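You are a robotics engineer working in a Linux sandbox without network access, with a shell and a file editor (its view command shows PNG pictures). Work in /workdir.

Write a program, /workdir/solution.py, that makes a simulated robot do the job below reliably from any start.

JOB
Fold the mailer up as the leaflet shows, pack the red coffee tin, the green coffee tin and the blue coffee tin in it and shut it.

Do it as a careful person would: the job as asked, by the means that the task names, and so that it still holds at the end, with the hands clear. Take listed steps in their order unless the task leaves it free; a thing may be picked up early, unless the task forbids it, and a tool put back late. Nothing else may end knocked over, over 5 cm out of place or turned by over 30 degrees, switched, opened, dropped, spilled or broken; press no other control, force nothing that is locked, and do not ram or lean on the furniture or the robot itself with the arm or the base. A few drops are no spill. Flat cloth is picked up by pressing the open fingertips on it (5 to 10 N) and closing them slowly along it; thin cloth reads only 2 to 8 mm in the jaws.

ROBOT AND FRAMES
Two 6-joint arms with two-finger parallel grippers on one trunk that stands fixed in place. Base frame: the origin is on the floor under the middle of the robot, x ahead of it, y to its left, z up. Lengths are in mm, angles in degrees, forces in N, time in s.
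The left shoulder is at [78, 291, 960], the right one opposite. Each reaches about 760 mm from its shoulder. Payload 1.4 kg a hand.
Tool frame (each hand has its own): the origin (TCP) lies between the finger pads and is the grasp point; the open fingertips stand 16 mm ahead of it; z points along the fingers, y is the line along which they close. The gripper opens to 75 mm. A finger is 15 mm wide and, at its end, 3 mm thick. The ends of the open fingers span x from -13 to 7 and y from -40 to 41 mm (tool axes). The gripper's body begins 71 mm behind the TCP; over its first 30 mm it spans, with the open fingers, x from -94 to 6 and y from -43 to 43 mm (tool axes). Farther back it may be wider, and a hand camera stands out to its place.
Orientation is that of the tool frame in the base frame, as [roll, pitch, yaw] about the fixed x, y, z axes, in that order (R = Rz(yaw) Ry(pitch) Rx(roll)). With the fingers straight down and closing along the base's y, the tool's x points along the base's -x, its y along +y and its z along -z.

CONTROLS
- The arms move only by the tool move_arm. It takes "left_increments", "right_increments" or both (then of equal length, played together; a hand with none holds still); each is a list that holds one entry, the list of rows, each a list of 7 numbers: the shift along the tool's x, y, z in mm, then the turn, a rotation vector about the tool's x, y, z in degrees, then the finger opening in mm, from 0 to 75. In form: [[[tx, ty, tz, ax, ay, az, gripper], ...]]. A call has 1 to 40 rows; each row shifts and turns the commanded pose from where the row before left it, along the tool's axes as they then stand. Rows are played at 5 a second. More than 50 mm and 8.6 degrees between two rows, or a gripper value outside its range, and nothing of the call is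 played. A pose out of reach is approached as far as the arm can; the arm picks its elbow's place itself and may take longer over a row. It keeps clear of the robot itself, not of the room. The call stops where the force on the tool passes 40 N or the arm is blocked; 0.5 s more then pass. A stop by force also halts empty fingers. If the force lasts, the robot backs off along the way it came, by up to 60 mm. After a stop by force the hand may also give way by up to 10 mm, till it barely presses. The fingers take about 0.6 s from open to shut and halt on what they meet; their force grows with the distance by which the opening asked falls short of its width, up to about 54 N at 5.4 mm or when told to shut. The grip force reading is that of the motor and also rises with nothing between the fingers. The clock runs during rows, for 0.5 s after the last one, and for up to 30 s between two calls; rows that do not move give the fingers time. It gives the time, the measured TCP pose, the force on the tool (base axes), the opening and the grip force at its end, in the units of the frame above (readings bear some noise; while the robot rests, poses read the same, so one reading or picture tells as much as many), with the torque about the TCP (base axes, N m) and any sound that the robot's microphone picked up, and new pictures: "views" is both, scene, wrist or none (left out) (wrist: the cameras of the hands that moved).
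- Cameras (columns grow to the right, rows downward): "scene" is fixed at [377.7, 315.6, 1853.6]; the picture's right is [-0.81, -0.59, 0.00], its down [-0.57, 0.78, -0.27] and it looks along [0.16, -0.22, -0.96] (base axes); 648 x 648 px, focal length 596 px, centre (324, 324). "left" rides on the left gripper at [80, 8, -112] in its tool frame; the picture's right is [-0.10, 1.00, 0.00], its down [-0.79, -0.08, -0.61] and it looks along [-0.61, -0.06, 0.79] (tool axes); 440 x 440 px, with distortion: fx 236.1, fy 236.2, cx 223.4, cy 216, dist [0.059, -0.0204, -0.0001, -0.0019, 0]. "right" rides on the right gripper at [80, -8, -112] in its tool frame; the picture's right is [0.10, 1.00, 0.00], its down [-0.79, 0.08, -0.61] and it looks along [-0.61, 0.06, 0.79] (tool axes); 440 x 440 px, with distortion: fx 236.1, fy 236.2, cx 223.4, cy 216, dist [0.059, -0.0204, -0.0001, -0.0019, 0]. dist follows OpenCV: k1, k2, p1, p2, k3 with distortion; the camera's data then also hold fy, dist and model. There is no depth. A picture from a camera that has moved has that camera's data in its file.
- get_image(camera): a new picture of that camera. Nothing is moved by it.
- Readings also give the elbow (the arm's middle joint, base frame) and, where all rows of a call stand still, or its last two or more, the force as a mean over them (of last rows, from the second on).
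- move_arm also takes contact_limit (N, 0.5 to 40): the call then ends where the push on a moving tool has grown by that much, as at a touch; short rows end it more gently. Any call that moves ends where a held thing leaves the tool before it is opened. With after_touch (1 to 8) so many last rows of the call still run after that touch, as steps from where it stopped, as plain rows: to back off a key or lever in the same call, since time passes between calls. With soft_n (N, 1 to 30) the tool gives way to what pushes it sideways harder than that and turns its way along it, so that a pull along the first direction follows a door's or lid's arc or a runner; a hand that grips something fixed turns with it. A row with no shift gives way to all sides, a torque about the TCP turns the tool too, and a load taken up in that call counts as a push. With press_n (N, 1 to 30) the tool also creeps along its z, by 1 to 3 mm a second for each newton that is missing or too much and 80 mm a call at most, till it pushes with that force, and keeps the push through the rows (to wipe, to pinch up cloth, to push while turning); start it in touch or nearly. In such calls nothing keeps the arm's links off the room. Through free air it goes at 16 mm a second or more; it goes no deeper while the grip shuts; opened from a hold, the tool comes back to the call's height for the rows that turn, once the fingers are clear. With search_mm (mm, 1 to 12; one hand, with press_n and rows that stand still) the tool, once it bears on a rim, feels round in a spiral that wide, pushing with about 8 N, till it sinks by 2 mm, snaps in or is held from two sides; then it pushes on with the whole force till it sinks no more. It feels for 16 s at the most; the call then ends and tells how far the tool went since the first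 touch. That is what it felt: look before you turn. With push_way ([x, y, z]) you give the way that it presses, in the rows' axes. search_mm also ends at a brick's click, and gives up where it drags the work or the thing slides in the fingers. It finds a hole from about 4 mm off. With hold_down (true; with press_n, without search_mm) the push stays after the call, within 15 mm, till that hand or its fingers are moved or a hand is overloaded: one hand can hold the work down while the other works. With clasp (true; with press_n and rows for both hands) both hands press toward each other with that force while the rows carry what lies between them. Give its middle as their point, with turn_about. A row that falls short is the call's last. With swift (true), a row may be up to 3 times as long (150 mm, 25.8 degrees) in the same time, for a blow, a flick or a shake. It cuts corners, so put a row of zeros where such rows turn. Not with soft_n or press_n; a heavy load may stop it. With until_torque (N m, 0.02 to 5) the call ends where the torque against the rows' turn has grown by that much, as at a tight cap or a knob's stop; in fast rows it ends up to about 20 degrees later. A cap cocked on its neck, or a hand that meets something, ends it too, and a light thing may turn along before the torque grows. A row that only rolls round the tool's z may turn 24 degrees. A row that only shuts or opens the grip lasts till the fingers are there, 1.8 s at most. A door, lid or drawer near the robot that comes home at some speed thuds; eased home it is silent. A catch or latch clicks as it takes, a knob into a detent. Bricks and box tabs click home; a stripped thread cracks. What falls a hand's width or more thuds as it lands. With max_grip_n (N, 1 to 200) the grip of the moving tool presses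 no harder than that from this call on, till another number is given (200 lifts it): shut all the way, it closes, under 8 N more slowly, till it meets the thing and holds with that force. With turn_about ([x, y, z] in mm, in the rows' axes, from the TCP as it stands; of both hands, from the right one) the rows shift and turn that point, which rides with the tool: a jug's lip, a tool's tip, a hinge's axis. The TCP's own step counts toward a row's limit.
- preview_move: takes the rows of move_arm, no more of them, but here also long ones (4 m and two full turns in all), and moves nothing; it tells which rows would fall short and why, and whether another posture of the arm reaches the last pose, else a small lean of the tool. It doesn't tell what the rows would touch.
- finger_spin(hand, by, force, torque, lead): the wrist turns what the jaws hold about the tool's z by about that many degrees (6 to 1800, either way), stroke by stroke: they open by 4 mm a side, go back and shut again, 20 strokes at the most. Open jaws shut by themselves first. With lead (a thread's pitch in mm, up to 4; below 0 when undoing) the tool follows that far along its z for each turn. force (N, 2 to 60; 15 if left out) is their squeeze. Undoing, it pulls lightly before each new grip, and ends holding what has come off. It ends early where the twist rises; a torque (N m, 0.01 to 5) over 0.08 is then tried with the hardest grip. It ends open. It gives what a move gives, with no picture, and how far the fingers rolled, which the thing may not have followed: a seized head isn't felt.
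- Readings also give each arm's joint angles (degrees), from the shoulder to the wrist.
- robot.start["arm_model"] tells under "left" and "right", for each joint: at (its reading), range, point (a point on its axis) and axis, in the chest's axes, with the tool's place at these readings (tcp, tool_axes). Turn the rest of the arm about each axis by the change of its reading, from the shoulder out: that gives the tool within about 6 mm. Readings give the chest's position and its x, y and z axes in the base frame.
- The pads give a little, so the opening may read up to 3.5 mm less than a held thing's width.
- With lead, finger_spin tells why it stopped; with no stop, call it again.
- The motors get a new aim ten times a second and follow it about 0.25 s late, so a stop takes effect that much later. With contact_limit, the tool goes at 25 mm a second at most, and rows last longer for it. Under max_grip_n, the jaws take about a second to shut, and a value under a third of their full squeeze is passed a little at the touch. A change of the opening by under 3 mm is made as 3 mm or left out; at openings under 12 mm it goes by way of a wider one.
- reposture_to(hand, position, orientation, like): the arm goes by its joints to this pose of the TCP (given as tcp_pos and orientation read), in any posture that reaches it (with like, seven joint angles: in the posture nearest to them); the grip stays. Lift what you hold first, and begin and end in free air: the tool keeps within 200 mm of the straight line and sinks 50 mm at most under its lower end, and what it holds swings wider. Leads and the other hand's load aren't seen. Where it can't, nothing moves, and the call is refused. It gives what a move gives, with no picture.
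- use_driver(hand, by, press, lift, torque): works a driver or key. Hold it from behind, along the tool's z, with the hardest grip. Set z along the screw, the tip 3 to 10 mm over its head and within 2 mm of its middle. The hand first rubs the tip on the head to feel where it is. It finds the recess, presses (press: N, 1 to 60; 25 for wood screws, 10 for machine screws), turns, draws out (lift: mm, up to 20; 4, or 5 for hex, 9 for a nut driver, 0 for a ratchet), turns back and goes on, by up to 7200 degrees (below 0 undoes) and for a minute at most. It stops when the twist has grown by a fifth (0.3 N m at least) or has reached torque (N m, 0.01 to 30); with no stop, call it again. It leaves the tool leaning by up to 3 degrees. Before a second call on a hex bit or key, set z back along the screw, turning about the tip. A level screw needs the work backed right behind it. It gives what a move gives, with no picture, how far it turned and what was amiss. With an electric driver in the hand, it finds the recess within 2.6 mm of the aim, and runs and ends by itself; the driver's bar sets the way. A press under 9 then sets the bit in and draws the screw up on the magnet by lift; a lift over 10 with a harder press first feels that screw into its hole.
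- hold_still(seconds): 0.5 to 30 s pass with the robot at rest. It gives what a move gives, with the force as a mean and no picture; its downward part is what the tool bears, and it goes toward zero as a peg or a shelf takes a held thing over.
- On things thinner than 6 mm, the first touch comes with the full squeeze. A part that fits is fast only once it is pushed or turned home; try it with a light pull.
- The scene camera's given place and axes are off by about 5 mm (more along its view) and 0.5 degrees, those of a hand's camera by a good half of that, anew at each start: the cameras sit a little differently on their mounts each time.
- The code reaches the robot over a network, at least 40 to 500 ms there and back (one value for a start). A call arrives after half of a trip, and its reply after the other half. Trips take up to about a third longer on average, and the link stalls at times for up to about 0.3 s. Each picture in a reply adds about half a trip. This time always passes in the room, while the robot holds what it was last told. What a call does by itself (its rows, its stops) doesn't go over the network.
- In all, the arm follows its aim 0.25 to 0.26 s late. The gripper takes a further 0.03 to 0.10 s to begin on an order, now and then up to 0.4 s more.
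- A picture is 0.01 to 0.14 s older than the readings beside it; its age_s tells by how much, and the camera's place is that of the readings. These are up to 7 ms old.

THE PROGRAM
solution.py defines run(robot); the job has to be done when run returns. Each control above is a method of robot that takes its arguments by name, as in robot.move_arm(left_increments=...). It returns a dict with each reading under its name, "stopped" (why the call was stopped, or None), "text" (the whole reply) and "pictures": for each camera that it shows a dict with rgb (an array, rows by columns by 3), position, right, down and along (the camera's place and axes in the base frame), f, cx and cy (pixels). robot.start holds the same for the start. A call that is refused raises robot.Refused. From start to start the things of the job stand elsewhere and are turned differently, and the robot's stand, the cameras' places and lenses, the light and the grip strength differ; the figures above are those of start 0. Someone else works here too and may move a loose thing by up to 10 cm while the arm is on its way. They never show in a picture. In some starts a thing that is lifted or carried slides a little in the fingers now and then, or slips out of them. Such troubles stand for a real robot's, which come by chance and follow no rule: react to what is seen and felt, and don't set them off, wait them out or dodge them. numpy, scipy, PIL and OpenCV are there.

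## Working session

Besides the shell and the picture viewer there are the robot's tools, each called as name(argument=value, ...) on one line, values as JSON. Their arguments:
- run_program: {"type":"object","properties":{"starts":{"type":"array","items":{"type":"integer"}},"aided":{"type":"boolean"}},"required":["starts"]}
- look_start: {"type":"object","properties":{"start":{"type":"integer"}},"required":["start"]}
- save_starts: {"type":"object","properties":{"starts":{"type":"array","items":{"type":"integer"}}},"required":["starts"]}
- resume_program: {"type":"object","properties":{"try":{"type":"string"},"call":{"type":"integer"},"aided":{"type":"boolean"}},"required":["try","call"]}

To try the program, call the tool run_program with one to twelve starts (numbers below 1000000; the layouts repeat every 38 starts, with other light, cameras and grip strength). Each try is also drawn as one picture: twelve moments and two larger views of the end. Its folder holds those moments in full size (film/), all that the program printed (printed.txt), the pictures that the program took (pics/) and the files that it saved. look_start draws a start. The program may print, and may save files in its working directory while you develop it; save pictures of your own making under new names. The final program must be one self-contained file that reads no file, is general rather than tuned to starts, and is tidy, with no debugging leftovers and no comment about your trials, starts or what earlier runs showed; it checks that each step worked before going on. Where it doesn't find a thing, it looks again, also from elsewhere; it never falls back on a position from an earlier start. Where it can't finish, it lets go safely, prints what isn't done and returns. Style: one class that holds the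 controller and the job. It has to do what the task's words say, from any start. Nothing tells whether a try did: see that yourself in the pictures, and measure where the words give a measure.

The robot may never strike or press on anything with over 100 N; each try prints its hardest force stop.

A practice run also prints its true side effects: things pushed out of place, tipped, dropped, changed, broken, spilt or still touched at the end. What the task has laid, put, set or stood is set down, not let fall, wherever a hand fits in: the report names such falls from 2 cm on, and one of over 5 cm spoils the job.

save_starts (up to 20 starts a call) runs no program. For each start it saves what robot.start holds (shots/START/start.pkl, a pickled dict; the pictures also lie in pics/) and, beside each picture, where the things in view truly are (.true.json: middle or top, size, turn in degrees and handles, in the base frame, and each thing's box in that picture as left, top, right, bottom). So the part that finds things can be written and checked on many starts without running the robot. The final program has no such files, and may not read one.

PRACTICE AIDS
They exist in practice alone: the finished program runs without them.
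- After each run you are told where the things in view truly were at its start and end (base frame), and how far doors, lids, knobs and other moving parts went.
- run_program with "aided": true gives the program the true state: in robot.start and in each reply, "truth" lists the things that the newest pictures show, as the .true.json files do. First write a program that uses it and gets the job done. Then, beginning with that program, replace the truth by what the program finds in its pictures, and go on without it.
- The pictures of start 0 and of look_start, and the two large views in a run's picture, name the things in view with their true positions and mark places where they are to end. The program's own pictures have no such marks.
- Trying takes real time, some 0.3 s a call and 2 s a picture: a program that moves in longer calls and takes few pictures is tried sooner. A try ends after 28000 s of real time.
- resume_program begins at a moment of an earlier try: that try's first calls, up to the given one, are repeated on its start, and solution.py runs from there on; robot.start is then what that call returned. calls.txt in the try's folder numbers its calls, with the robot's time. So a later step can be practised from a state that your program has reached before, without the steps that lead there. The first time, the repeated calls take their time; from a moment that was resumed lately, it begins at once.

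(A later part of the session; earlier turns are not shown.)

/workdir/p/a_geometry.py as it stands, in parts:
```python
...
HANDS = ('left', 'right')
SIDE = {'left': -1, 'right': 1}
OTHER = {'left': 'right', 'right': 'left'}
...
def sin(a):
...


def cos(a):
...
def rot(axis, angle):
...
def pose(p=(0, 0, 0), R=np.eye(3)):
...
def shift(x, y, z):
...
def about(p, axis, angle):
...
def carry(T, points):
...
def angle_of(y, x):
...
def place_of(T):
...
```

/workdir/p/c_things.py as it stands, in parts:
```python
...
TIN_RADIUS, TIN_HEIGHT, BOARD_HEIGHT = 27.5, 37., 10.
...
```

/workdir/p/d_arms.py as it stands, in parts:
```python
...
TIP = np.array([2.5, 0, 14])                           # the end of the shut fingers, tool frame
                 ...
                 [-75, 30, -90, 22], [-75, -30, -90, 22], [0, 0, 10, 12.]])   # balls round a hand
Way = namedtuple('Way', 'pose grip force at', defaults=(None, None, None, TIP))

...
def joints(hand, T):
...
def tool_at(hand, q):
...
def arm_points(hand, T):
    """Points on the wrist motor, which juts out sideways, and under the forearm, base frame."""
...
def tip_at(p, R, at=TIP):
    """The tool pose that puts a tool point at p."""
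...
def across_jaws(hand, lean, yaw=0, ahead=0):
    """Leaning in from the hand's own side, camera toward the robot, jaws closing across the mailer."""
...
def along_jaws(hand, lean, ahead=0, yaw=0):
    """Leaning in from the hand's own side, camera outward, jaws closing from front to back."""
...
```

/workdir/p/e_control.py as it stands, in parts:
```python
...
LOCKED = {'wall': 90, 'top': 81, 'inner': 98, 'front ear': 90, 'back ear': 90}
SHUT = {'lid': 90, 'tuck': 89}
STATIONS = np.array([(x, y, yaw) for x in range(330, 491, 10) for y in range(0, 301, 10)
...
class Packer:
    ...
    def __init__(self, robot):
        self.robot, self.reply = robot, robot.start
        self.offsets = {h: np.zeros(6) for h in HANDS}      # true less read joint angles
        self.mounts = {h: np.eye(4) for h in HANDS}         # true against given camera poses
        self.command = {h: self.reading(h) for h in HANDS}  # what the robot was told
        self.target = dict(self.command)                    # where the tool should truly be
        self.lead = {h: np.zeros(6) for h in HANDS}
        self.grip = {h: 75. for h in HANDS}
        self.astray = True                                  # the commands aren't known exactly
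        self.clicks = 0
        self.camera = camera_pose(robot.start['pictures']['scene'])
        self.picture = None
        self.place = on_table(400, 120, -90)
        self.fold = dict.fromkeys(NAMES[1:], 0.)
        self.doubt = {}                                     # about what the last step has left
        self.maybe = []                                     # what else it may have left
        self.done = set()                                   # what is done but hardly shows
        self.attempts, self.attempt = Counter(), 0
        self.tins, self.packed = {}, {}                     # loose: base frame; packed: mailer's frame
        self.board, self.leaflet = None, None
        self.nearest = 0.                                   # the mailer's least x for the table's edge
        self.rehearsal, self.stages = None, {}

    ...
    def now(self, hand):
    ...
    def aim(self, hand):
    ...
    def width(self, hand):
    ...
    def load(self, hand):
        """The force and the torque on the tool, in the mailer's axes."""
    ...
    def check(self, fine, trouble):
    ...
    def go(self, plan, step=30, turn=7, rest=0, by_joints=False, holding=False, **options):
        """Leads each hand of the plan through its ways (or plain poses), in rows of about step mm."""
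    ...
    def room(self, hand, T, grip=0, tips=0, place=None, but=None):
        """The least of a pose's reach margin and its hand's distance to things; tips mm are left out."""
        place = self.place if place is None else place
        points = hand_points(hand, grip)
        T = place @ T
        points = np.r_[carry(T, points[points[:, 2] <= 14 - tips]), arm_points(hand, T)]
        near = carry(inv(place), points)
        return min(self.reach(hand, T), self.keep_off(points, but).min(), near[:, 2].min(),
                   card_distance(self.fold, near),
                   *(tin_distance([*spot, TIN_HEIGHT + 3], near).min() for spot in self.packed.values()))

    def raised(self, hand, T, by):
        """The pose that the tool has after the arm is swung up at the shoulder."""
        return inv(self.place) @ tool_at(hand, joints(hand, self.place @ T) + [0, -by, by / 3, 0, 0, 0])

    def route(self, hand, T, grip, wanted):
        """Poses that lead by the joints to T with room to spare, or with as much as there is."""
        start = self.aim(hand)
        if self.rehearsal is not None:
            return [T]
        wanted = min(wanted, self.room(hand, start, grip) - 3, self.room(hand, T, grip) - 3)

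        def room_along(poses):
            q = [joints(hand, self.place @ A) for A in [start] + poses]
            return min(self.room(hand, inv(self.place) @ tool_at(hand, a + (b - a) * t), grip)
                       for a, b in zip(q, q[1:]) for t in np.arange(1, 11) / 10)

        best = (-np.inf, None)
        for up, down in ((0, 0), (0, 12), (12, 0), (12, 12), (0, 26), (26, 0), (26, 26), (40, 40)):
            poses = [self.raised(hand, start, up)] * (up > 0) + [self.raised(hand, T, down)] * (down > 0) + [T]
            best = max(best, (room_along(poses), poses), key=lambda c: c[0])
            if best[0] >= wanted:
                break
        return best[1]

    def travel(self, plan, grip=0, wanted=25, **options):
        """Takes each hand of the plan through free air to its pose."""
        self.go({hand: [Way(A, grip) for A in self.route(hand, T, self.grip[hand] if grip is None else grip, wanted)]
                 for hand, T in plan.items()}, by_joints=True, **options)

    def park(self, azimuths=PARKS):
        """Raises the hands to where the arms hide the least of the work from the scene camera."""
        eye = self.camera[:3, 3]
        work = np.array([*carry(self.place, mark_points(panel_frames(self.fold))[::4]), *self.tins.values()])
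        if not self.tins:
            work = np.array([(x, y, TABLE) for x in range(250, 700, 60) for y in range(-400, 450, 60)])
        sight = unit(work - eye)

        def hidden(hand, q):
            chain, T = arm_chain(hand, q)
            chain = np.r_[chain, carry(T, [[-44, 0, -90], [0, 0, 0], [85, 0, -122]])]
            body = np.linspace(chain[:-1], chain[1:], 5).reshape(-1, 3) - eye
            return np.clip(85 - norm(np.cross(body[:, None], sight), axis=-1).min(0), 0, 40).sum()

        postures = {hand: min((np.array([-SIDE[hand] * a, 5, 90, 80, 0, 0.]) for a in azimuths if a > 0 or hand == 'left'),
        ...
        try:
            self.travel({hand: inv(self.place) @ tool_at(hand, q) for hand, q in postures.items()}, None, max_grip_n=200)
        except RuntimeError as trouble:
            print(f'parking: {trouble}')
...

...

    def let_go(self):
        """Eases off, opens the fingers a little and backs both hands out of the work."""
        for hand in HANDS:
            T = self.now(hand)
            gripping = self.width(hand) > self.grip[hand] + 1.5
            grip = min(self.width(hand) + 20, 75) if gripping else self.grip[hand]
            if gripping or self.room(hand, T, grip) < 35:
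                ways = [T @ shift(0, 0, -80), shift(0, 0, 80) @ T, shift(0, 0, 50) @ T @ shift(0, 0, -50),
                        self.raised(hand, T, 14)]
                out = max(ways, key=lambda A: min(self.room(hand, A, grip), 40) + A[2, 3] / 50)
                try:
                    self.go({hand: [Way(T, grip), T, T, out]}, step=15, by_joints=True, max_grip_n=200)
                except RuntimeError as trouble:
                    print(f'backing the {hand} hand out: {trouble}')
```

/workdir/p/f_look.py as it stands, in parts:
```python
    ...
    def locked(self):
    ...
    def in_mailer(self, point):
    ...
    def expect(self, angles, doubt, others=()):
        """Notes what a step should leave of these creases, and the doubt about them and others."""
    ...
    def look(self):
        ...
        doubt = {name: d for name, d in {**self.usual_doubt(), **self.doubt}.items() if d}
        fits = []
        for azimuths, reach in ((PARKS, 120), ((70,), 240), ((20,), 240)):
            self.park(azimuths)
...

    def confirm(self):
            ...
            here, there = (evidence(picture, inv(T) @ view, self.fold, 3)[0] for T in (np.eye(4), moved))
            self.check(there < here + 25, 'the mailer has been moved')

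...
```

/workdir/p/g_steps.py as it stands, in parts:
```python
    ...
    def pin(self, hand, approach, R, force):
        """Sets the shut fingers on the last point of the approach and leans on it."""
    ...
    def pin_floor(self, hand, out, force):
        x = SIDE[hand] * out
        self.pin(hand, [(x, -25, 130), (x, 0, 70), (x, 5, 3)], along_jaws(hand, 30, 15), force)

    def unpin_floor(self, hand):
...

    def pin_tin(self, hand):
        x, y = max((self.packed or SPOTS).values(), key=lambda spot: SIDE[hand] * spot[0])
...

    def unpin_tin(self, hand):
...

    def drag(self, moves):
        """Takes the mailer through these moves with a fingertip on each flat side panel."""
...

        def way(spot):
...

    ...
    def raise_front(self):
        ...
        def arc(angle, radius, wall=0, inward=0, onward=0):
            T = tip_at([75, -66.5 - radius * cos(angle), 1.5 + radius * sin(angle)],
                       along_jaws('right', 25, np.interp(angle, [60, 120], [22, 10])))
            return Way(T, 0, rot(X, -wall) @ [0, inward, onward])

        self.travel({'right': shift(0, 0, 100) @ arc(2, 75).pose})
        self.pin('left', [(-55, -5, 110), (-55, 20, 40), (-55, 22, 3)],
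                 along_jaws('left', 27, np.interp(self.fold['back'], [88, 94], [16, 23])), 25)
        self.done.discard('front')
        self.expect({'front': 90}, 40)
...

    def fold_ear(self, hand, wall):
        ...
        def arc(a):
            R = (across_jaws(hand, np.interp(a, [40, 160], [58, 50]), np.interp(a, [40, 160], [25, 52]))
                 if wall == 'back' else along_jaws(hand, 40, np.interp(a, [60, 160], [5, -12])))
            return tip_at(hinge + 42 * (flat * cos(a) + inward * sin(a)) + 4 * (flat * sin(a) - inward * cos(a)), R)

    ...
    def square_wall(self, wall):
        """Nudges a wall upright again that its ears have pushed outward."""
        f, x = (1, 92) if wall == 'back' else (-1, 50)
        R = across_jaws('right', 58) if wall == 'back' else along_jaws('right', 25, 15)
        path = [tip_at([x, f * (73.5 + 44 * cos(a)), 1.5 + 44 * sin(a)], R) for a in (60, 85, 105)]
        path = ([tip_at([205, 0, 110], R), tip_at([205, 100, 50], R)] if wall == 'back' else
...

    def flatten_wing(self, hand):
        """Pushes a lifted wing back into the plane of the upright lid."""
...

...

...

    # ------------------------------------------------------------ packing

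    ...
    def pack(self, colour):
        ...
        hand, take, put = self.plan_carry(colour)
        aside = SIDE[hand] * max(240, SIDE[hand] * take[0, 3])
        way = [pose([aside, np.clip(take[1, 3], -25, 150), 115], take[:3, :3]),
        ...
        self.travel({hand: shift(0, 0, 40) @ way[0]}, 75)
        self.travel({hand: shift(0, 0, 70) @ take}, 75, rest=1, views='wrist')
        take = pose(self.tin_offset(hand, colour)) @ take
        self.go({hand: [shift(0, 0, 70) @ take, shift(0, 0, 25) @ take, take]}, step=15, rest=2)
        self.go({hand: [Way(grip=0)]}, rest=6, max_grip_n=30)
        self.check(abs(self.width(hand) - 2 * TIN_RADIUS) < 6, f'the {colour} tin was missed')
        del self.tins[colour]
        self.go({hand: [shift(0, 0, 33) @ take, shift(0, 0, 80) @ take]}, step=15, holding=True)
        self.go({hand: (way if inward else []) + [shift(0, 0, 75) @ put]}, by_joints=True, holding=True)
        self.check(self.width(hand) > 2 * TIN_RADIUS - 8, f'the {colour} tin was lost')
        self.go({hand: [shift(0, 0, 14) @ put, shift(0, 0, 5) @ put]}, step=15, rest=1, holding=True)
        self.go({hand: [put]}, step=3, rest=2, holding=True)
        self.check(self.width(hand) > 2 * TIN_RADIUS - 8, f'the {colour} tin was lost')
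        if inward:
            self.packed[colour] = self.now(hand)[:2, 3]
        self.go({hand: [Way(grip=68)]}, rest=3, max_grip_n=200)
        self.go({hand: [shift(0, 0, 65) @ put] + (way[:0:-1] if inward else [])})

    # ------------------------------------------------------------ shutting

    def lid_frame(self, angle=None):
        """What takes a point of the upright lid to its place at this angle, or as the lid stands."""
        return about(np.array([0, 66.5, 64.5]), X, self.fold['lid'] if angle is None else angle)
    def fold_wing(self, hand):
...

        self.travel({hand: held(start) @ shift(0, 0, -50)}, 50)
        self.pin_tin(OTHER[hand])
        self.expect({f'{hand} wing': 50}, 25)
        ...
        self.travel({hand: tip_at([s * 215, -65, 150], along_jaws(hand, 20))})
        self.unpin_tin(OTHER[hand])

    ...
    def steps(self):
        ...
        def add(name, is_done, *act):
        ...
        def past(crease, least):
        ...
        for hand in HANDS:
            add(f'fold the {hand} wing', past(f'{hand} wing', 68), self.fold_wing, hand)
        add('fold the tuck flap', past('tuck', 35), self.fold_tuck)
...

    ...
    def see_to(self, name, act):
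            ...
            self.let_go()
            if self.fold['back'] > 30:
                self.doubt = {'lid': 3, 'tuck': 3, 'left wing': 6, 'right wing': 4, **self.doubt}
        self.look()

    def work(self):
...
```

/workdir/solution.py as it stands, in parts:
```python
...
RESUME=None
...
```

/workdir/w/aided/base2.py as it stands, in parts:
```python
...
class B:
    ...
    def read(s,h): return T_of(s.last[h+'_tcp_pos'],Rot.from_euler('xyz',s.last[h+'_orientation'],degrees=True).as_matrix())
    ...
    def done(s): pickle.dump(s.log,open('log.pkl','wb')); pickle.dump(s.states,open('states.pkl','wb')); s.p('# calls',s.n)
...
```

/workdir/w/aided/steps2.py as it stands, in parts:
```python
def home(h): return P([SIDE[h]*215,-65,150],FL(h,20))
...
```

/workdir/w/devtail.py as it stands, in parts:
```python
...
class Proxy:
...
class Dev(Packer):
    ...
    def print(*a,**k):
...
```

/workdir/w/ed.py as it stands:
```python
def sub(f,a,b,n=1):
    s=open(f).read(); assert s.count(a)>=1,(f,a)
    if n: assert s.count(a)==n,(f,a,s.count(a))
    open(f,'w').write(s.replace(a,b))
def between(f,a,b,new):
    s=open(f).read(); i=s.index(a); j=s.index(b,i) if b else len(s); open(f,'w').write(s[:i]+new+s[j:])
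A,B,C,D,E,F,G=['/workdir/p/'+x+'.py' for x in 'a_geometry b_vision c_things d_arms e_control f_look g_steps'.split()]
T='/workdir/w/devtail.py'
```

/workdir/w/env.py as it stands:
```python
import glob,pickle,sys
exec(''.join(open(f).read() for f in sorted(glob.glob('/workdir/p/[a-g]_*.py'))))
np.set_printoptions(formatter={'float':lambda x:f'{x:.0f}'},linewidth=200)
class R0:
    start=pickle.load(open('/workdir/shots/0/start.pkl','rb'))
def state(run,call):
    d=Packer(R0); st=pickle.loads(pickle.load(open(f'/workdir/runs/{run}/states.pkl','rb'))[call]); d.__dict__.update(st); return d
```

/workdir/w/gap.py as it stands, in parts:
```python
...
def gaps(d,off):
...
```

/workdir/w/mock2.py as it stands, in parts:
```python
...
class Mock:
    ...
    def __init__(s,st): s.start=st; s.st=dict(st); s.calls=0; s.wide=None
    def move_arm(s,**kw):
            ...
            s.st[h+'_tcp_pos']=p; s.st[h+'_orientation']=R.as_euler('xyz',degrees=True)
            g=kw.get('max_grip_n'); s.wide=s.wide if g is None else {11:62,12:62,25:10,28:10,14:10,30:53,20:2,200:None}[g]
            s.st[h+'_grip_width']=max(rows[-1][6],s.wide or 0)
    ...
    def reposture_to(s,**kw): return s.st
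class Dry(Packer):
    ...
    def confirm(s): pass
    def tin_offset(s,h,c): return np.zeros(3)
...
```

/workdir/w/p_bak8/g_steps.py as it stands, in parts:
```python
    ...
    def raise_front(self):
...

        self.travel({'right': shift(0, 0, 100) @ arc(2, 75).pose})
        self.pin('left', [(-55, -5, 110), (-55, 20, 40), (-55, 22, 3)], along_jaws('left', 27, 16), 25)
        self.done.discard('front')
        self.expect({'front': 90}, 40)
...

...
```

```bash
cd /workdir; grep -h '  !! \[' runs/05[34]_start*/log.txt | cut -c1-330 | sort | uniq | head -40
```

```text
  !! ["left hand out of reach, approached as far as the arm can: row 1 (row 1: the arm can't take that pose from this posture; short by 0.0 mm and 3.0 degrees)", 'stops so far: 1, the hardest at 43 N']
  !! ["left hand out of reach, approached as far as the arm can: row 4 (row 4: the arm would meet the robot's body; short by 25.0 mm and 2.0 degrees)"]
  !! ["right hand out of reach, approached as far as the arm can: row 4 (row 4: the arm would meet the robot's body; short by 11.0 mm and 0.0 degrees)"]
  !! ["right hand out of reach, approached as far as the arm can: row 4 (row 4: the arm would meet the robot's body; short by 21.0 mm and 0.0 degrees)"]
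  !! ['left hand out of reach, approached as far as the arm can: row 1 (row 1: the arm would meet the other arm; short by 28.0 mm and 0.0 degrees)', 'stops so far: 1, the hardest at 40 N']
  !! ['left hand out of reach, approached as far as the arm can: row 18 (row 18: the arm would meet the other arm; short by 4.0 mm and 0.0 degrees)', 'stops so far: 2, the hardest at 43 N']
  !! ['left hand out of reach, approached as far as the arm can: row 4 (row 4: the arm would meet the other arm; short by 12.0 mm and 0.0 degrees)', 'stops so far: 1, the hardest at 40 N']
  !! ['left hand out of reach, approached as far as the arm can: row 4 (row 4: the arm would meet the other arm; short by 13.0 mm and 0.0 degrees)', 'stops so far: 1, the hardest at 40 N']
  !! ['left hand out of reach, approached as far as the arm can: row 4 (row 4: the arm would meet the other arm; short by 13.0 mm and 0.0 degrees)', 'stops so far: 2, the hardest at 43 N']
  !! ['left hand out of reach, approached as far as the arm can: row 7 (row 7: the arm would meet the other arm; short by 25.0 mm and 5.0 degrees)']
  !! ['right hand out of reach, approached as far as the arm can: row 15 (row 15: joint 4 at its end (1 is at the shoulder); short by 18.0 mm and 5.0 degrees)']
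  !! ['right hand out of reach, approached as far as the arm can: row 2 (row 2: the arm would meet the other arm; short by 17.0 mm and 7.0 degrees)']
  !! ['right hand out of reach, approached as far as the arm can: row 23 (row 23: the arm would meet the other arm; short by 10.0 mm and 2.0 degrees)']
  !! ['right hand out of reach, approached as far as the arm can: row 23 (row 23: the arm would meet the other arm; short by 11.0 mm and 2.0 degrees)']
  !! ['right hand out of reach, approached as far as the arm can: row 25 (row 25: the arm would meet the other arm; short by 20.0 mm and 1.0 degrees)']
  !! ['right hand out of reach, approached as far as the arm can: row 26 (row 26: the arm would meet the other arm; short by 11.0 mm and 2.0 degrees)']
  !! ['right hand out of reach, approached as far as the arm can: row 27 (row 27: the arm would meet the other arm; short by 27.0 mm and 5.0 degrees)']
  !! ['right hand out of reach, approached as far as the arm can: row 7 (row 7: the arm would meet the other arm; short by 7.0 mm and 1.0 degrees)']
  !! ['right hand out of reach, approached as far as the arm can: row 7 (row 7: the arm would meet the other arm; short by 9.0 mm and 3.0 degrees)']
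  !! ['stops so far: 1, the hardest at 40 N', 'stopped in row 1 (left hand): the force on the tool passed its limit at 40 N (the readings are from after the stop); the commanded pose is now the measured one']
  !! ['stops so far: 1, the hardest at 40 N', 'stopped in row 3 (left hand): the force on the tool passed its limit at 40 N (the readings are from after the stop); the commanded pose is now the measured one']
  !! ['stops so far: 1, the hardest at 40 N', 'stopped in row 4 (left hand): the force on the tool passed its limit at 40 N (the readings are from after the stop); the commanded pose is now the measured one']
  !! ['stops so far: 1, the hardest at 40 N', 'stopped in row 4 (right hand): the force on the tool passed its limit at 40 N (the readings are from after the stop); the commanded pose is now the measured one']
  !! ['stops so far: 1, the hardest at 40 N', 'stopped in row 9 (right hand): the force on the tool passed its limit at 40 N (the readings are from after the stop); the commanded pose is now the measured one']
  !! ['stops so far: 1, the hardest at 42 N', 'stopped in row 2 (left hand): the force on the tool passed its limit at 42 N (the readings are from after the stop); the commanded pose is now the measured one']
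  !! ['stops so far: 1, the hardest at 43 N', 'stopped in row 26 (left hand): the force on the tool passed its limit at 43 N (the readings are from after the stop); the commanded pose is now the measured one']
  !! ['stops so far: 1, the hardest at 44 N', 'stopped in row 7 (left hand): the force on the tool passed its limit at 44 N (the readings are from after the stop); the commanded pose is now the measured one']
  !! ['stops so far: 1, the hardest at 45 N', 'stopped in row 2 (left hand): the force on the tool passed its limit at 45 N (the readings are from after the stop); the commanded pose is now the measured one']
  !! ['stops so far: 10, the hardest at 54 N', 'stopped in row 5 (left hand): the force on the tool passed its limit at 54 N (the readings are from after the stop); the commanded pose is now the measured one']
  !! ['stops so far: 2, the hardest at 42 N', 'stopped in row 4 (left hand): the arm was blocked (forearm on something outside); the commanded pose is now the measured one']
  !! ['stops so far: 2, the hardest at 43 N', 'stopped in row 7 (right hand): the force on the tool passed its limit at 43 N (the readings are from after the stop); the commanded pose is now the measured one']
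  !! ['stops so far: 2, the hardest at 44 N', 'stopped in row 4 (right hand): the force on the tool passed its limit at 44 N (the readings are from after the stop); the commanded pose is now the measured one']
  !! ['stops so far: 2, the hardest at 45 N', 'stopped in row 6 (left hand): the force on the tool passed its limit at 40 N (the readings are from after the stop); the commanded pose is now the measured one']
  !! ['stops so far: 2, the hardest at 50 N', 'stopped in row 8 (left hand): the force on the tool passed its limit at 50 N (the readings are from after the stop); the commanded pose is now the measured one']
  !! ['stops so far: 3, the hardest at 42 N', 'stopped in row 8 (right hand): the force on the tool passed its limit at 40 N (the readings are from after the stop); the commanded pose is now the measured one']
  !! ['stops so far: 3, the hardest at 50 N', 'stopped in row 12 (right hand): the force on the tool passed its limit at 40 N (the readings are from after the stop); the commanded pose is now the measured one']
  !! ['stops so far: 3, the hardest at 50 N', 'stopped in row 7 (left hand): the force on the tool passed its limit at 50 N (the readings are from after the stop); the commanded pose is now the measured one']
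  !! ['stops so far: 4, the hardest at 42 N', 'stopped in row 4 (left hand): the force on the tool passed its limit at 41 N (the readings are from after the stop); the commanded pose is now the measured one']
  !! ['stops so far: 4, the hardest at 50 N', 'stopped in row 7 (left hand): the force on the tool passed its limit at 44 N (the readings are from after the stop); the commanded pose is now the measured one']
  !! ['stops so far: 5, the hardest at 44 N', 'stopped in row 5 (left hand): the force on the tool passed its limit at 44 N (the readings are from after the stop); the commanded pose is now the measured one']
```

```bash
cd /workdir; cp -r p w/p_bak9; cat > w/e11.py <<'EOF'
exec(open('/workdir/w/ed.py').read())
# pins
sub(G,"along_jaws(hand, 30, 15), force)","along_jaws(hand, 33, 15), force)")
between(G,"    def pin_tin(self, hand):","    def drag(self",'''    def hold_front(self, hand):
        """Takes the front wall of the finished tray by its faces and leans on it."""
        T = tip_at([SIDE[hand] * 50, -66.5, 47], along_jaws(hand, 45))
        self.travel({hand: T @ shift(0, 0, -70)}, 30)
        self.confirm()
        self.go({hand: [T]}, step=15, rest=1)
        self.go({hand: [Way(grip=0)]}, rest=4, max_grip_n=28)
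        self.check(self.width(hand) > 1, 'the front wall was missed')
        self.go({hand: [Way(T, 0, -16 * Z)]}, step=4)

    def release_front(self, hand):
        T = self.aim(hand)
        self.go({hand: [T, Way(T, 26), T, T, T @ shift(0, 0, -60), shift(SIDE[hand] * 70, 0, 10) @ T @ shift(0, 0, -90)]},
                step=20, max_grip_n=200)

''')
sub(G,"self.pin_tin(","self.hold_front(",3)
sub(G,"self.unpin_tin(","self.release_front(",3)
sub(G,'''        self.pin('left', [(-55, -5, 110), (-55, 20, 40), (-55, 22, 3)],
                 along_jaws('left', 27, np.interp(self.fold['back'], [88, 94], [16, 23])), 25)
''','''        self.pin('left', [(-55, -5, 110), (-55, 20, 40), (-55, 22, 3)], along_jaws('left', 27, 16), 25)
''')
sub(G,"else along_jaws(hand, 40, np.interp(a, [60, 160], [5, -12])))","else along_jaws(hand, 45, np.interp(a, [60, 160], [5, -12])))")
sub(G,"(1, 92) if wall == 'back' else (-1, 50)","(1, 92) if wall == 'back' else (-1, 65)")
sub(G,"else along_jaws('right', 25, 15)\n","else along_jaws('right', 35, 15)\n")
between(G,"    def flatten_wing(self, hand):","    # ------------------------------------------------------------ packing",'''    def push_wing_back(self, hand):
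        """Pushes a wing, or the lid that leans in with it, out of the side panel's way."""
        def at(y):
            return tip_at([SIDE[hand] * 140, y, 135], across_jaws(hand, 50, 0, 10))

        depth = 85 if self.fold[f'{hand} wing'] > 10 else 57
        self.travel({hand: at(5)})
        self.pin_floor(OTHER[hand], 35 if self.locked() else 50, 22)
        self.expect({f'{hand} wing': 0}, 10 * (depth > 60))
        self.go({hand: [at(30), at(depth)]}, step=10, rest=2)
        self.go({hand: [at(30), shift(SIDE[hand] * 20, 0, 0) @ at(5)]}, step=20)

    def under_side(self, hand, angle, radius, lean, pitch=0, inward=0, onward=0):
        """The shut fingertip under a side panel that is raised by this angle."""
        s = SIDE[hand]
        T = tip_at([s * (108.3 + radius * cos(angle)), -22, 1.5 + radius * sin(angle)],
                   across_jaws(hand, lean) @ rot(Y, -pitch))
        return Way(T, 0, rot(Y, -s * (angle + 8)) @ [-s * inward, 0, onward])

    def crease_top(self, hand):
        """Raises a side panel, clamps its inner crease straight and bends the stiffer crease next to that."""
        rise, wall = partial(self.under_side, hand), np.clip(self.fold[f'{hand} wall'] + 6, 46, 62)

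        def held(wall, top=0, back=0):
            crease = [SIDE[hand] * (108.3 + 62 * cos(wall)), -45, 1.5 + 62 * sin(wall)]
            return tip_at(crease, across_jaws(hand, 90 - wall - top) @ rot(Y, -6)) @ shift(0, 0, -back)

        self.travel({hand: shift(0, 0, 70) @ rise(0, 142, 28).pose})
        self.go({hand: [rise(4, 142, 28), rise(1, 140, 28)]}, step=15, rest=1)
        self.go({hand: [rise(1, 130, 28), rise(1, 129, 28, 0, 3)]}, step=5, rest=1)
        self.go({hand: [rise(8, 127, 30, 0, 3, 1), rise(16, 124, 36, 0, 3, 1.5), rise(28, 119, 44, 0, 2, 1.5)]}, step=7)
        self.go({hand: [rise(42, 112, 52), rise(55, 106, 54), rise(66, 100, 54, 6)]}, step=12, rest=1)
        self.go({hand: [rise(45, 112, 52), rise(25, 125, 50), rise(25, 155, 50), Way(held(wall, 0, 90), 75)]}, step=20)
        self.go({hand: [held(wall, 0, 40), Way(held(wall, 0, 12), 50), Way(held(wall), 30)]}, step=10, rest=1)
        self.go({hand: [Way(grip=0)]}, rest=4, max_grip_n=36)
        self.check(self.width(hand) > 1, 'the side panel was missed')
        self.go({hand: [held(wall + (36 - wall) * t, 70 * t) for t in np.linspace(0, 1, 11)[1:]]}, turn=4, rest=2)
        self.done.add(f'{hand} top')
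        self.go({hand: [held(38, 55), held(40, 40)]}, turn=5)
        self.go({hand: [Way(grip=45), Way(grip=45), held(40, 40, 90)]}, step=20, max_grip_n=200)

    def roll_side(self, hand):
        """Raises a side wall, rolls its inner wall over the ears and presses the tabs home."""
        s, rise = SIDE[hand], partial(self.under_side, hand)
        upper = np.sign(across_jaws(hand, 50)[2, 1])

        def tool(x, z, lean, pitch, at=TIP):
            return tip_at([s * x, -22, z], across_jaws(hand, lean) @ rot(Y, -pitch), at)

        def scoop(a):
            """The open jaws, with the lower finger under the outer wall."""
            return Way(tool(108.3 + 42 * cos(a) + 3 * sin(a), 1.5 + 42 * sin(a) - 3 * cos(a), 57, 15,
                            [2.5, -upper * 39, 13]), 75)

        def roll(a, radius=42, force=0):
            """One finger pushes the inner wall round while the other backs the outer wall."""
            x = 108.3 - 6.8 * sin(a / 2) - radius * sin(a) + 3 * cos(a)
            z = 64.6 + 6.8 * cos(a / 2) + radius * cos(a) + 3 * sin(a)
            low, backing = np.interp(a, [90, 120, 150, 180], [42, 38, 28, 22.6]), np.interp(a, [75, 110], [116, 111.5])
            lean = min(angle_of(z - low, backing - x), 55)
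            grip = min(max((backing - x) / cos(lean), (z - 56) / sin(max(lean, 1))) - 2.8, 75)
            at = np.array([2.5, upper * (grip / 2 + 1.4), 13])
            push = np.array([-s * max(cos(a - 18), 0), 0, -sin(a - 18)])
            return Way(tool(x, z, lean, 22, at), grip, force * push, at)

        wall = np.clip(self.fold[f'{hand} wall'] - 8, 5, 42)
        rolled = f'{hand} rolled' in self.done and self.fold[f'{hand} top'] + self.fold[f'{hand} inner'] > 65
        self.push_wing_back(hand)
        self.done -= {'square back', 'square front', f'{hand} inner'}
        self.expect({f'{hand} wall': 50, f'{hand} top': 20, f'{hand} inner': 20}, 20)
        self.maybe = [{f'{hand} {k}': a for k, a in state.items()} for state in
                      (LOCKED, {'wall': 55, 'top': 45, 'inner': 55}, {'wall': 0, 'top': 0, 'inner': 0})]
        if f'{hand} top' not in self.done:
            self.crease_top(hand)
        if rolled:
            self.travel({hand: scoop(wall).pose @ shift(0, 0, -75)}, 75)
            self.go({hand: [scoop(a) for a in np.linspace(wall, 88, 4)]}, step=12)
        else:
            self.go({hand: [rise(45, 165, 40), rise(20, 135, 52)]}, by_joints=True)
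            self.go({hand: [rise(20, 79, 55, 5), rise(40, 79, 55, 10), rise(60, 79, 55, 16), rise(80, 79, 55, 22),
                            rise(95, 79, 55, 22, 0, 2)]}, step=12, rest=1)
            self.go({hand: [roll(a, 12, 6) for a in (55, 70, 85)]}, step=4, rest=1)
        self.go({hand: [roll(100, 13, 6), roll(115, 13, 6), roll(130, 14, 5)]}, step=4, rest=1)
        self.done.add(f'{hand} rolled')
        clicks, T = self.clicks, shift(0, 0, 8) @ roll(180).pose
        rocked = about(np.array([s * 111, 0, 30]), Y, s * 11) @ T
        self.go({hand: [roll(140, 24, 2), roll(150, 36), roll(160)]}, step=5, rest=1)
        self.go({hand: [Way(T, 0)]}, step=6, rest=5, max_grip_n=28)
        for _ in range(4):
            if self.width(hand) > 10.5:
                self.go({hand: [rocked, rocked, rocked, T]}, turn=2.5, rest=2, max_grip_n=28)
        self.go({hand: [T]}, rest=2, max_grip_n=14)
        for force in (20, 26):
            if self.clicks == clicks:
                self.go({hand: [Way(T, 0, -force * Z)]}, step=4, rest=3)
        self.go({hand: [shift(0, 0, -4) @ T]}, step=4)
        if self.clicks > clicks or self.rehearsal is not None:
            self.expect({'front': 89.3, 'back': 89.3, **{f'{hand} {k}': a for k, a in LOCKED.items()}}, 0)
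            self.maybe = []
        else:
            self.go({hand: [roll(a) for a in (160, 140, 120, 100)]}, step=8, max_grip_n=200)
        self.go({hand: [Way(grip=75 if self.maybe else 34)]}, rest=1, max_grip_n=200)
        T = self.aim(hand)
        self.go({hand: [T @ shift(0, 0, -55), shift(s * 30, -25, 45) @ T @ shift(0, 0, -55)]}, step=20)
        self.unpin_floor(OTHER[hand])

''')
# vision priors
sub(F,'''        fits = []
        for azimuths, reach in''','''        self.fold.update({name: 0. for name, least in SLIGHT.items() if self.fold[name] < least})
        fits = []
        for azimuths, reach in''')
sub(E,"SHUT = {","SLIGHT = {'lid': 20, 'tuck': 12, 'left wing': 10, 'right wing': 10}   # less than this springs back\nSHUT = {")
sub(F,"            self.check(there < here + 25, 'the mailer has been moved')","            self.check(there < here + 25 or norm(place_of(moved) * [1, 1, 2]) < 7, 'the mailer has been moved')")
sub(G,'''            if self.fold['back'] > 30:
                self.doubt = {'lid': 3, 'tuck': 3, 'left wing': 6, 'right wing': 4, **self.doubt}
''','''            if self.fold['back'] > 30:
                wings = {f'{hand} wing': 12 if self.fold[f'{hand} wing'] > 60 else 5 for hand in HANDS}
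                self.doubt = {'lid': 3, 'tuck': 3, **wings, **self.doubt}
''')
sub(G,"past(f'{hand} wing', 68)","past(f'{hand} wing', 74)")
# parking
between(E,"        try:\n            self.travel({hand: inv(self.place) @ tool_at(hand, q) for hand, q in postures","    def let_go(self)",'''        try:
            for hands in (['right'], ['left']) if postures['left'][0] < 0 else (HANDS,):
                self.travel({hand: inv(self.place) @ tool_at(hand, postures[hand]) for hand in hands}, None, max_grip_n=200)
        except RuntimeError as trouble:
            print(f'parking: {trouble}')
            self.let_go()
        if self.astray:
            self.astray = not all([self.reposture(hand, postures[hand]) for hand in HANDS[::-1]])

    def reposture(self, hand, true):
        """Goes to these true joint angles by an absolute command, which ends any doubt about it."""
        q, s = true - self.offsets[hand], SIDE[hand]
        T = tool_at(hand, q)
        try:
            self.reply = self.robot.reposture_to(
                hand=hand, position=T[:3, 3].tolist(),
                orientation=Rotation.from_matrix(T[:3, :3]).as_euler('xyz', degrees=True).tolist(),
                like=np.array([s * q[0], q[1], 0, q[2], q[3], 90 - s * q[4], s * q[5]]).tolist())
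        except self.robot.Refused:
            return False
        self.command[hand], self.target[hand], self.lead[hand] = T, tool_at(hand, true), np.zeros(6)
        return True

''')
between(E,"    def let_go(self)",None,'''    def let_go(self):
        """Eases off, opens the fingers a little and backs both hands out of the work."""
        self.held = NOTHING
        waiting = list(HANDS)
        for hand in HANDS * 2:
            T = self.now(hand)
            gripping = self.width(hand) > self.grip[hand] + 1.5
            grip = min(self.width(hand) + 20, 75) if gripping else self.grip[hand]
            if hand in waiting and (gripping or self.room(hand, T, grip) < 35):
                ways = [T @ shift(0, 0, -80), shift(0, 0, 80) @ T, shift(0, 0, 50) @ T @ shift(0, 0, -50),
                        self.raised(hand, T, 14)]
                out = max(ways, key=lambda A: min(self.room(hand, A, grip), 40) + A[2, 3] / 50)
                try:
                    self.go({hand: [Way(T, grip), T, T, out]}, step=15, by_joints=True, max_grip_n=200)
                    waiting.remove(hand)
                except RuntimeError as trouble:
                    print(f'backing the {hand} hand out: {trouble}')
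''')
# routing
between(E,"    def route(self","    def travel(self",'''    def route(self, hand, T, grip, wanted):
        """Poses that lead by the joints to T with room to spare, or with as much as there is."""
        if self.rehearsal is not None:
            return [T]
        ends = np.array([self.aim(hand), T])
        first, last = joints(hand, self.place @ ends)
        least = np.array([self.room(hand, A, grip) for A in ends]) - 3

        def pose_at(q):
            return inv(self.place) @ tool_at(hand, q)

        def spare(vias):
            """The least room beyond what is wanted, which is less near the two ends."""
            q = [first, *vias, last]
            poses = [pose_at(a + (b - a) * t) for a, b in zip(q, q[1:])
                     for t in np.linspace(1, 0, 4 + int(abs(b - a).max() / 6), False)]
            return min(self.room(hand, A, grip) - min(wanted, *least + .1 * norm(ends[:, :3, 3] - A[:3, 3], axis=1))
                       for A in poses)

        rng, best = np.random.default_rng(0), (-np.inf, None)
        lifts = ((0, 0), (0, 12), (12, 0), (12, 12), (0, 26), (26, 0), (26, 26), (40, 40))
        for k in range(120):
            vias = ([first, last] + np.outer(lifts[k], RAISE) if k < len(lifts) else
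                    best[1] + rng.normal(0, (4, 8, 14)[k % 3], (2, 6)) * (rng.random((2, 1)) < .7))
            best = max(best, (spare(vias), vias), key=lambda c: c[0])
            if best[0] >= (0 if k < len(lifts) - 1 else -4):
                break
        return [*map(pose_at, best[1]), T]

''')
sub(E,"joints(hand, self.place @ T) + [0, -by, by / 3, 0, 0, 0])","joints(hand, self.place @ T) + by * RAISE)")
sub(D,"Way = namedtuple(","RAISE = np.array([0, -1, 1 / 3, 0, 0, 0])              # the joints' motion that lifts a hand\nNOTHING = np.zeros((0, 3))\nWay = namedtuple(")
sub(E,"        points = np.r_[carry(T, points[points[:, 2] <= 14 - tips]), arm_points(hand, T)]","        points = np.r_[carry(T, points[points[:, 2] <= 14 - tips]), carry(T, self.held), arm_points(hand, T)]")
sub(E,"        self.clicks = 0\n","        self.held = NOTHING                                 # points on a carried tin, tool frame\n        self.clicks = 0\n")
between(G,"        aside = SIDE[hand] * max(240","    # ------------------------------------------------------------ shutting",'''        self.travel({hand: shift(0, 0, 70) @ take}, 75, rest=1, views='wrist')
        take = pose(self.tin_offset(hand, colour)) @ take
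        self.go({hand: [shift(0, 0, 70) @ take, shift(0, 0, 25) @ take, take]}, step=15, rest=2)
        self.go({hand: [Way(grip=0)]}, rest=6, max_grip_n=30)
        self.check(abs(self.width(hand) - 2 * TIN_RADIUS) < 6, f'the {colour} tin was missed')
        del self.tins[colour]
        self.held = np.array([(TIN_RADIUS * cos(a), TIN_RADIUS * sin(a), z - TIN_HEIGHT / 2 - 7)
                              for a in range(0, 360, 45) for z in (0, TIN_HEIGHT)]) @ take[:3, :3]
        self.go({hand: [shift(0, 0, 33) @ take, shift(0, 0, 80) @ take]}, step=15, holding=True)
        self.travel({hand: shift(0, 0, 85) @ put}, None, holding=True)
        self.check(self.width(hand) > 2 * TIN_RADIUS - 8, f'the {colour} tin was lost')
        self.go({hand: [shift(0, 0, 14) @ put, shift(0, 0, 5) @ put]}, step=15, rest=1, holding=True)
        self.go({hand: [put]}, step=3, rest=2, holding=True)
        self.check(self.width(hand) > 2 * TIN_RADIUS - 8, f'the {colour} tin was lost')
        if self.in_mailer(put[:3, 3]):
            self.packed[colour] = self.now(hand)[:2, 3]
        self.held = NOTHING
        self.go({hand: [Way(grip=68)]}, rest=3, max_grip_n=200)
        self.go({hand: [shift(0, 0, 75) @ put]})

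''')
EOF
python3 w/e11.py && sed -i 's/{11:62,12:62,25:10,28:10/{11:62,12:62,25:10,36:2,28:10/' w/mock2.py && python3 w/gap.py; grep -n "def travel" -A5 p/e_control.py
```

```text
{'left': array([-4, -0, 0, -4, 1, 1]), 'right': array([-4, 0, 1, 4, 0, -1])}
raise the back wall 208 32 44 l [-86 16 143] [106 -47 91] False False
crease the back wall 232 16 36 l [-86 -13 52] [140 -39 5] False False
raise the front wall 24 21 33 r [-4 -19 108] [18 -26 115] False False
fold the right back ear 45 22 33 r [-5 -69 111] [39 -72 105] False False
fold the right front ear 45 20 31 r [3 -14 113] [43 -25 129] False False
fold the left back ear 45 22 33 l [-39 -72 105] [5 -69 111] False False
fold the left front ear 45 20 31 l [-43 -25 129] [-3 -14 113] False False
square the back wall 134 9 19 r [-7 -12 105] [91 58 46] False False
square the front wall 48 15 17 l [-7 -63 235] [35 -86 231] False False
lock the right side 66 59 89 r [-7 -33 108] [59 -38 113] False False
lock the left side 51 59 89 l [-59 -38 113] [-8 -33 108] False False
fold the left wing 51 26 40 l [-16 -50 184] [31 -56 165] False False
fold the right wing 51 26 40 r [-31 -57 165] [16 -50 184] False False
fold the tuck flap 97 19 32 r [-31 -57 165] [61 -40 191] False False
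shut the lid 54 11 35 r [-85 -23 244] [-32 -18 254] True False
054_start9 438 [394 43 -84] 47 15 35 l [-51 -34 159] [-15 -10 177] False False
054_start9 461 [403 57 -99] 46 13 35 l [-53 -40 164] [-17 -24 188] False False
054_start9 553 [406 17 -91] 49 15 35 l [-54 -35 161] [-18 -15 187] False False
054_start9 575 [408 44 -99] 47 13 35 l [-54 -40 164] [-17 -23 188] False False
054_start3 436 [390 52 -85] 60 15 35 l [-38 -24 180] [17 -12 200] False False
054_start7 452 [425 17 -90] 60 11 35 r [-47 -20 177] [8 -11 199] False False
054_start13 389 [416 19 -84] 43 11 35 r [-84 -24 247] [-43 -16 257] True False
210:    def travel(self, plan, grip=0, wanted=25, **options):
211-        """Takes each hand of the plan through free air to its pose."""
212-        self.go({hand: [Way(A, grip) for A in self.route(hand, T, self.grip[hand] if grip is None else grip, wanted)]
213-                 for hand, T in plan.items()}, by_joints=True, **options)
214-
215-    def park(self, azimuths=PARKS):
```

```bash
cd /workdir; cat > w/gap2.py <<'EOF'
__name__='x'
exec(open('/workdir/w/gap.py').read())
import os
for run in sorted(glob.glob('/workdir/runs/05[34]_start*')):
    S=pickle.load(open(run+'/states.pkl','rb')); calls=[c for c in sorted(S) if 'front wall' in pickle.loads(S[c])['name'] and 'raise' in pickle.loads(S[c])['name']]
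    if not calls: continue
    d=state(os.path.basename(run),calls[-1]); d.held=NOTHING; d.packed={}; d.done=set(); g=gaps(d,d.offsets)
    print(os.path.basename(run),place_of(d.place),*[v[0] for v in g.values()],d.offsets['left'],d.offsets['right'])
EOF
python3 w/gap2.py
```

```text
053_start0 [393 209 -76] 207 231 24 43 45 46 39 124 45 63 50 48 47 98 73 [1 0 1 -0 -2 -1] [0 0 0 0 -1 -2]
053_start12 [410 142 -84] 206 228 27 43 49 43 43 129 50 65 51 50 48 99 60 [-1 0 0 -2 1 1] [-1 0 0 1 -0 -3]
053_start13 [387 141 -72] 198 226 22 43 42 51 31 118 42 57 42 45 36 94 46 [-0 0 0 -0 -1 -6] [-1 1 0 2 -2 -2]
053_start14 [404 129 -79] 205 226 21 43 43 43 35 127 44 59 42 45 44 93 52 [-1 -0 1 -0 2 -1] [-1 0 0 2 -1 2]
053_start2 [401 235 -76] 211 235 31 48 51 49 49 125 52 70 59 56 52 100 80 [1 -1 1 -2 -2 -1] [1 -0 0 -3 -2 -5]
053_start5 [411 176 -74] 194 219 23 33 41 35 28 109 43 57 39 41 39 91 59 [-2 -0 0 -3 1 -1] [-3 1 -0 2 2 -3]
053_start7 [398 145 -78] 208 228 29 49 52 50 48 132 50 67 54 53 52 103 61 [-1 -0 0 -1 1 1] [1 0 0 1 -3 -4]
054_start12 [404 128 -85] 206 229 27 43 49 42 44 129 50 66 51 50 49 99 59 [-1 0 0 -2 1 1] [-1 -0 1 0 -0 -3]
054_start13 [425 156 -60] 198 226 20 41 40 51 30 92 40 56 41 44 36 89 47 [-0 0 0 -0 -1 -6] [-1 1 0 2 -2 -2]
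054_start14 [404 118 -83] 205 226 21 43 43 43 35 127 44 59 42 45 44 93 50 [-1 -0 1 -1 2 -1] [-1 0 0 2 -1 2]
054_start2 [391 231 -76] 211 235 31 48 51 49 49 126 52 71 59 56 52 100 79 [1 -1 1 -2 -2 -1] [1 -0 0 -3 -2 -5]
054_start3 [404 207 -74] 207 230 26 45 47 49 46 126 49 67 53 50 54 101 73 [0 0 0 1 1 0] [1 1 -0 -1 -1 -2]
054_start5 [434 3 -99] 204 230 29 42 50 44 38 125 51 65 48 50 47 100 56 [-2 -0 0 -3 1 -1] [-3 1 0 2 2 -3]
054_start7 [448 152 -66] 209 230 31 51 54 51 49 111 52 69 56 55 54 105 64 [-1 -0 0 -1 1 1] [1 0 0 1 -3 -4]
054_start9 [432 114 -81] 193 217 24 41 43 29 27 112 42 56 37 41 38 94 44 [-4 -0 0 -4 1 1] [-4 0 1 4 0 -1]
```

```bash
cd /workdir; cat > w/e12.py <<'EOF'
exec(open('/workdir/w/ed.py').read())
sub(E,"self.route(hand, T, self.grip[hand] if grip is None else grip, wanted)","self.route(hand, T, round(self.width(hand)) if grip is None else grip, wanted)")
sub(G,'''tip_at([75, -66.5 - radius * cos(angle), 1.5 + radius * sin(angle)],
                       along_jaws('right', 25,''','''tip_at([79, -66.5 - radius * cos(angle), 1.5 + radius * sin(angle)],
                       along_jaws('right', 27,''')
EOF
python3 w/e12.py; (python3 w/mock2.py 0 2 3 > w/o1.txt 2>&1 &) ; python3 w/mock2.py 7 8 16 > w/o2.txt 2>&1; sleep 20; cat w/o1.txt w/o2.txt
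```

```text
The mailer is folded, packed and shut.
0 calls 350 t 1135 cpu 49 [lift the right inner e: [390 210 -75]] [lift the right inner e: [390 210 -75]] [lift the right inner e: [390 210 -75]] [lift the right inner e: [390 210 -75]] [lift the front edge: [390 210 -75]] [lift the front edge: [390 210 -75]] [fold the left front ea: [380 0 -100]] red:r40>table red:r15 green:r25 blue:r35 [fold the tuck flap: [380 60 -80]]
The mailer is folded, packed and shut.
2 calls 346 t 1101 cpu 46 [lift the right inner e: [370 230 -70]] [lift the right inner e: [370 230 -70]] [lift the right inner e: [370 230 -70]] [lift the right inner e: [370 230 -70]] [raise the front wall: [390 250 -75]] [raise the front wall: [390 250 -75]] [fold the right back ea: [390 0 -100]] red:r25 green:r20 blue:r35 [fold the tuck flap: [380 60 -80]]
The mailer is folded, packed and shut.
3 calls 343 t 1100 cpu 43 [lift the right inner e: [400 200 -75]] [lift the right inner e: [400 200 -75]] [lift the right inner e: [400 200 -75]] [lift the right inner e: [400 200 -75]] [lift the front edge: [400 200 -75]] [fold the left front ea: [430 200 -70]] [square the back wall: [360 190 -80]] [lock the left side: [370 90 -85]] red:r20 green:r25 blue:r10
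      lock the left side/r/off:0;
The mailer is folded, packed and shut.
7 calls 340 t 1080 cpu 46 [lift the right inner e: [410 140 -80]] [lift the right inner e: [410 140 -80]] [lift the right inner e: [410 140 -80]] [lift the right inner e: [410 140 -80]] [lift the front edge: [410 140 -80]] [lift the front edge: [410 140 -80]] [square the back wall: [380 170 -85]] [pack the red tin: [410 20 -85]] red:r25 green:r0 blue:r25
      crease the back wall/r/off:0;
The mailer is folded, packed and shut.
8 calls 356 t 1139 cpu 50 [lift the right inner e: [390 200 -75]] [lift the right inner e: [390 200 -75]] [lift the right inner e: [390 200 -75]] [lift the right inner e: [390 200 -75]] [lift the front edge: [390 200 -75]] [raise the front wall: [410 210 -80]] [fold the left front ea: [430 200 -70]] [square the back wall: [350 200 -80]] [lock the right side: [350 80 -90]] red:r15 green:r0 blue:r35 [fold the tuck flap: [380 60 -80]]
      crease the back wall/r/off:0;
The mailer is folded, packed and shut.
16 calls 350 t 1111 cpu 52 [lift the right inner e: [370 170 -70]] [lift the right inner e: [370 170 -70]] [lift the right inner e: [370 170 -70]] [lift the right inner e: [370 170 -70]] [raise the front wall: [400 190 -75]] [raise the front wall: [400 190 -75]] [fold the left front ea: [360 100 -90]] [square the back wall: [330 180 -80]] [lock the left side: [390 50 -85]] red:r20 green:r0 blue:r0
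```

```bash
cd /workdir; python3 w/sum.py 054 12 5 | cut -c1-700; python3 w/build.py until="pack" watch=crease_top,roll_side,push_wing_back resume=054_start12@284
```

```text
5 : lift right inner@32>[400,180,-75]; lift front@58!2 (left): 45 N ; lift front@72* !edge slipped from fingers; lift front@88* !edge slipped from fingers; lift front@103*; crease back@155>[400,170,-75]; raise front@180!6 (left): 40 N ; raise front@197* >[430,0.0,-100] >[430,0.0,-100]; square back@295>[380,0.0,-95]; lock left@350!7 (left): 50 N ; lock left@395* !7 (left): 44 N ; lock left@434* !8 (left): 41 N ; lock left@474*; lock left@521* >[420,10,-85]; lock left@578* !27 (left): 41 N ; lock left@604* >[420,10,-85] !10 (left): 44 N ; lock left@639*; STOPPED: COULD NOT LOCK THE LEFT SIDE. NOT DO (641)
12 : lift right inner@51>[370,110,-70]; raise front@162>[430,150,-90] >[430,150,-90]; square back@253>[360,110,-85]; lock right@284>[370,140,-85]; square back@348* >[350,120,-85]; square front@368* !out of reach; STOPPED: IT FOUND NO WAY THERE; NOTHING MOVED (379)
```

resume_program(try="054_start12", call=284, aided=true)

```text
start 12: the program crashed; ended at 906 s after 0 calls; force stops 0; side effects: none; picture: runs/055_start12/film.png
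truly, at the start (base frame, mm): mailer middle [311.0, 134.0, 741.0], turned -116.0 degrees; coffee tin middle [443.0, -227.0, 768.0], turned 83.0 degrees; mailer inside top [314.0, 132.0, 743.0], turned -116.0 degrees; coffee tin middle [538.0, -223.0, 768.0], turned 92.0 degrees; coffee tin middle [633.0, -220.0, 768.0], turned 101.0 degrees; mailer back wall middle [399.0, 91.0, 741.0], turned to -0.0 degrees (shut 90.0, open 0.0); mailer right outer wall middle [250.0, 8.0, 741.0], turned to 0.0 degrees (shut 90.0, open 0.0); mailer front wall middle [223.0, 177.0, 741.0], turned to 0.0 degrees (shut 90.0, open 0.0); mailer right back ear middle [339.0, -30.0, 741.0], turned to 0.0 degrees (shut 90.0, open 0.0); mailer right wall top middle [234.0, -23.0, 741.0], turned to 0.0 degrees (shut 90.0, open 0.0); mailer left outer wall middle [372.0, 260.0, 741.0], turned to 0.0 degrees (shut 90.0, open 0.0); mailer lid middle [486.0, 49.0, 741.0], turned to 0.0 degrees (shut 90.0, open 0.0); mailer left back ear middle [457.0, 213.0, 741.0], turned to 0.0 degrees (shut 90.0, open 0.0); mailer right inner wall middle [220.0, -54.0, 741.0], turned to 0.0 degrees (shut 90.0, open 0.0); mailer left front ear middle [283.0, 297.0, 741.0], turned to -0.0 degrees (shut 90.0, open 0.0); mailer right lid wing middle [435.0, -60.0, 741.0], turned to 0.0 degrees (shut 90.0, open 0.0)
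truly, at the end (base frame, mm): mailer middle [369.0, 121.0, 741.0], turned -82.0 degrees; coffee tin middle [443.0, -227.0, 768.0], turned 83.0 degrees; mailer inside top [373.0, 121.0, 743.0], turned -82.0 degrees; coffee tin middle [538.0, -223.0, 768.0], turned 92.0 degrees; coffee tin middle [633.0, -220.0, 768.0], turned 101.0 degrees; mailer left lid wing middle [405.0, 246.0, 871.0], turned to 24.2 degrees (shut 90.0, open 0.0); mailer left inner wall middle [340.0, 326.0, 750.0], turned to 15.9 degrees (shut 90.0, open 0.0); mailer left wall top middle [344.0, 294.0, 742.0], turned to 0.0 degrees (shut 90.0, open 0.0); mailer left front ear middle [318.0, 222.0, 771.0], turned to 84.1 degrees (shut 90.0, open 0.0); mailer left outer wall middle [349.0, 259.0, 742.0], turned to 0.0 degrees (shut 90.0, open 0.0); mailer left back ear middle [389.0, 232.0, 771.0], turned to 84.5 degrees (shut 90.0, open 0.0); mailer tuck flap middle [429.0, 129.0, 962.0], turned to 0.1 degrees (shut 90.0, open 0.0); mailer lid middle [431.0, 130.0, 869.0], turned to -0.2 degrees (shut 90.0, open 0.0)
truly, parts that move: mailer back wall turns from 90 (shut) to 0 (open) degrees: -0 at the start, -0 to 160.2 on the way, 91.9 at the end; mailer right outer wall turns from 90 (shut) to 0 (open) degrees: 0 at the start, -0.1 to 0.2 on the way, 0 at the end; mailer front wall turns from 90 (shut) to 0 (open) degrees: 0 at the start, 0 to 161.4 on the way, 91.6 at the end; mailer right back ear turns from 90 (shut) to 0 (open) degrees: 0 at the start, -65.4 to 171.5 on the way, 88.7 at the end; mailer right wall top turns from 90 (shut) to 0 (open) degrees: 0 at the start, -0.4 to 0.4 on the way, 0.3 at the end; mailer left outer wall turns from 90 (shut) to 0 (open) degrees: 0 at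 the start, -0.1 to 0.1 on the way, 0 at the end; mailer lid turns from 90 (shut) to 0 (open) degrees: 0 at the start, -0.3 to 9.6 on the way, -0.2 at the end; mailer left back ear turns from 90 (shut) to 0 (open) degrees: 0 at the start, -65.4 to 163.5 on the way, 84.5 at the end
Traceback (most recent call last):
  File "solution.py", line 1949, in run
    d=Dev(robot); say=builtins.print
  File "solution.py", line 1874, in __init__
    super().__init__(Proxy(robot)); s.f=open('log.txt','w'); s.true={}; s.shown={}; s.M=None; s.gauge=np.eye(4); s.states={}; s.name='cal'; s.skip=[]; s.looks=[]; s.depth=0; s.ttins=[]
    ~~~~~~~~~~~~~~~~^^^^^^^^^^^^^^
  File "solution.py", line 694, in __init__
    self.camera = camera_pose(robot.start['pictures']['scene'])
                              ~~~~~~~~~~~~~~~~~~~~~~~^^^^^^^^^
KeyError: 'scene'
```

```bash
cd /workdir; cat > w/e13.py <<'EOF'
exec(open('/workdir/w/ed.py').read())
sub(T,"        super().__init__(Proxy(robot));","        if RESUME and 'scene' not in (robot.start.get('pictures') or {}): robot.start['pictures']={'scene':dict(position=X,right=X,down=Y,along=Z)}\n        super().__init__(Proxy(robot));")
EOF
python3 w/e13.py; python3 w/build.py until="pack" watch=crease_top,roll_side,push_wing_back resume=054_start12@284
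```

```text
(no output)
```

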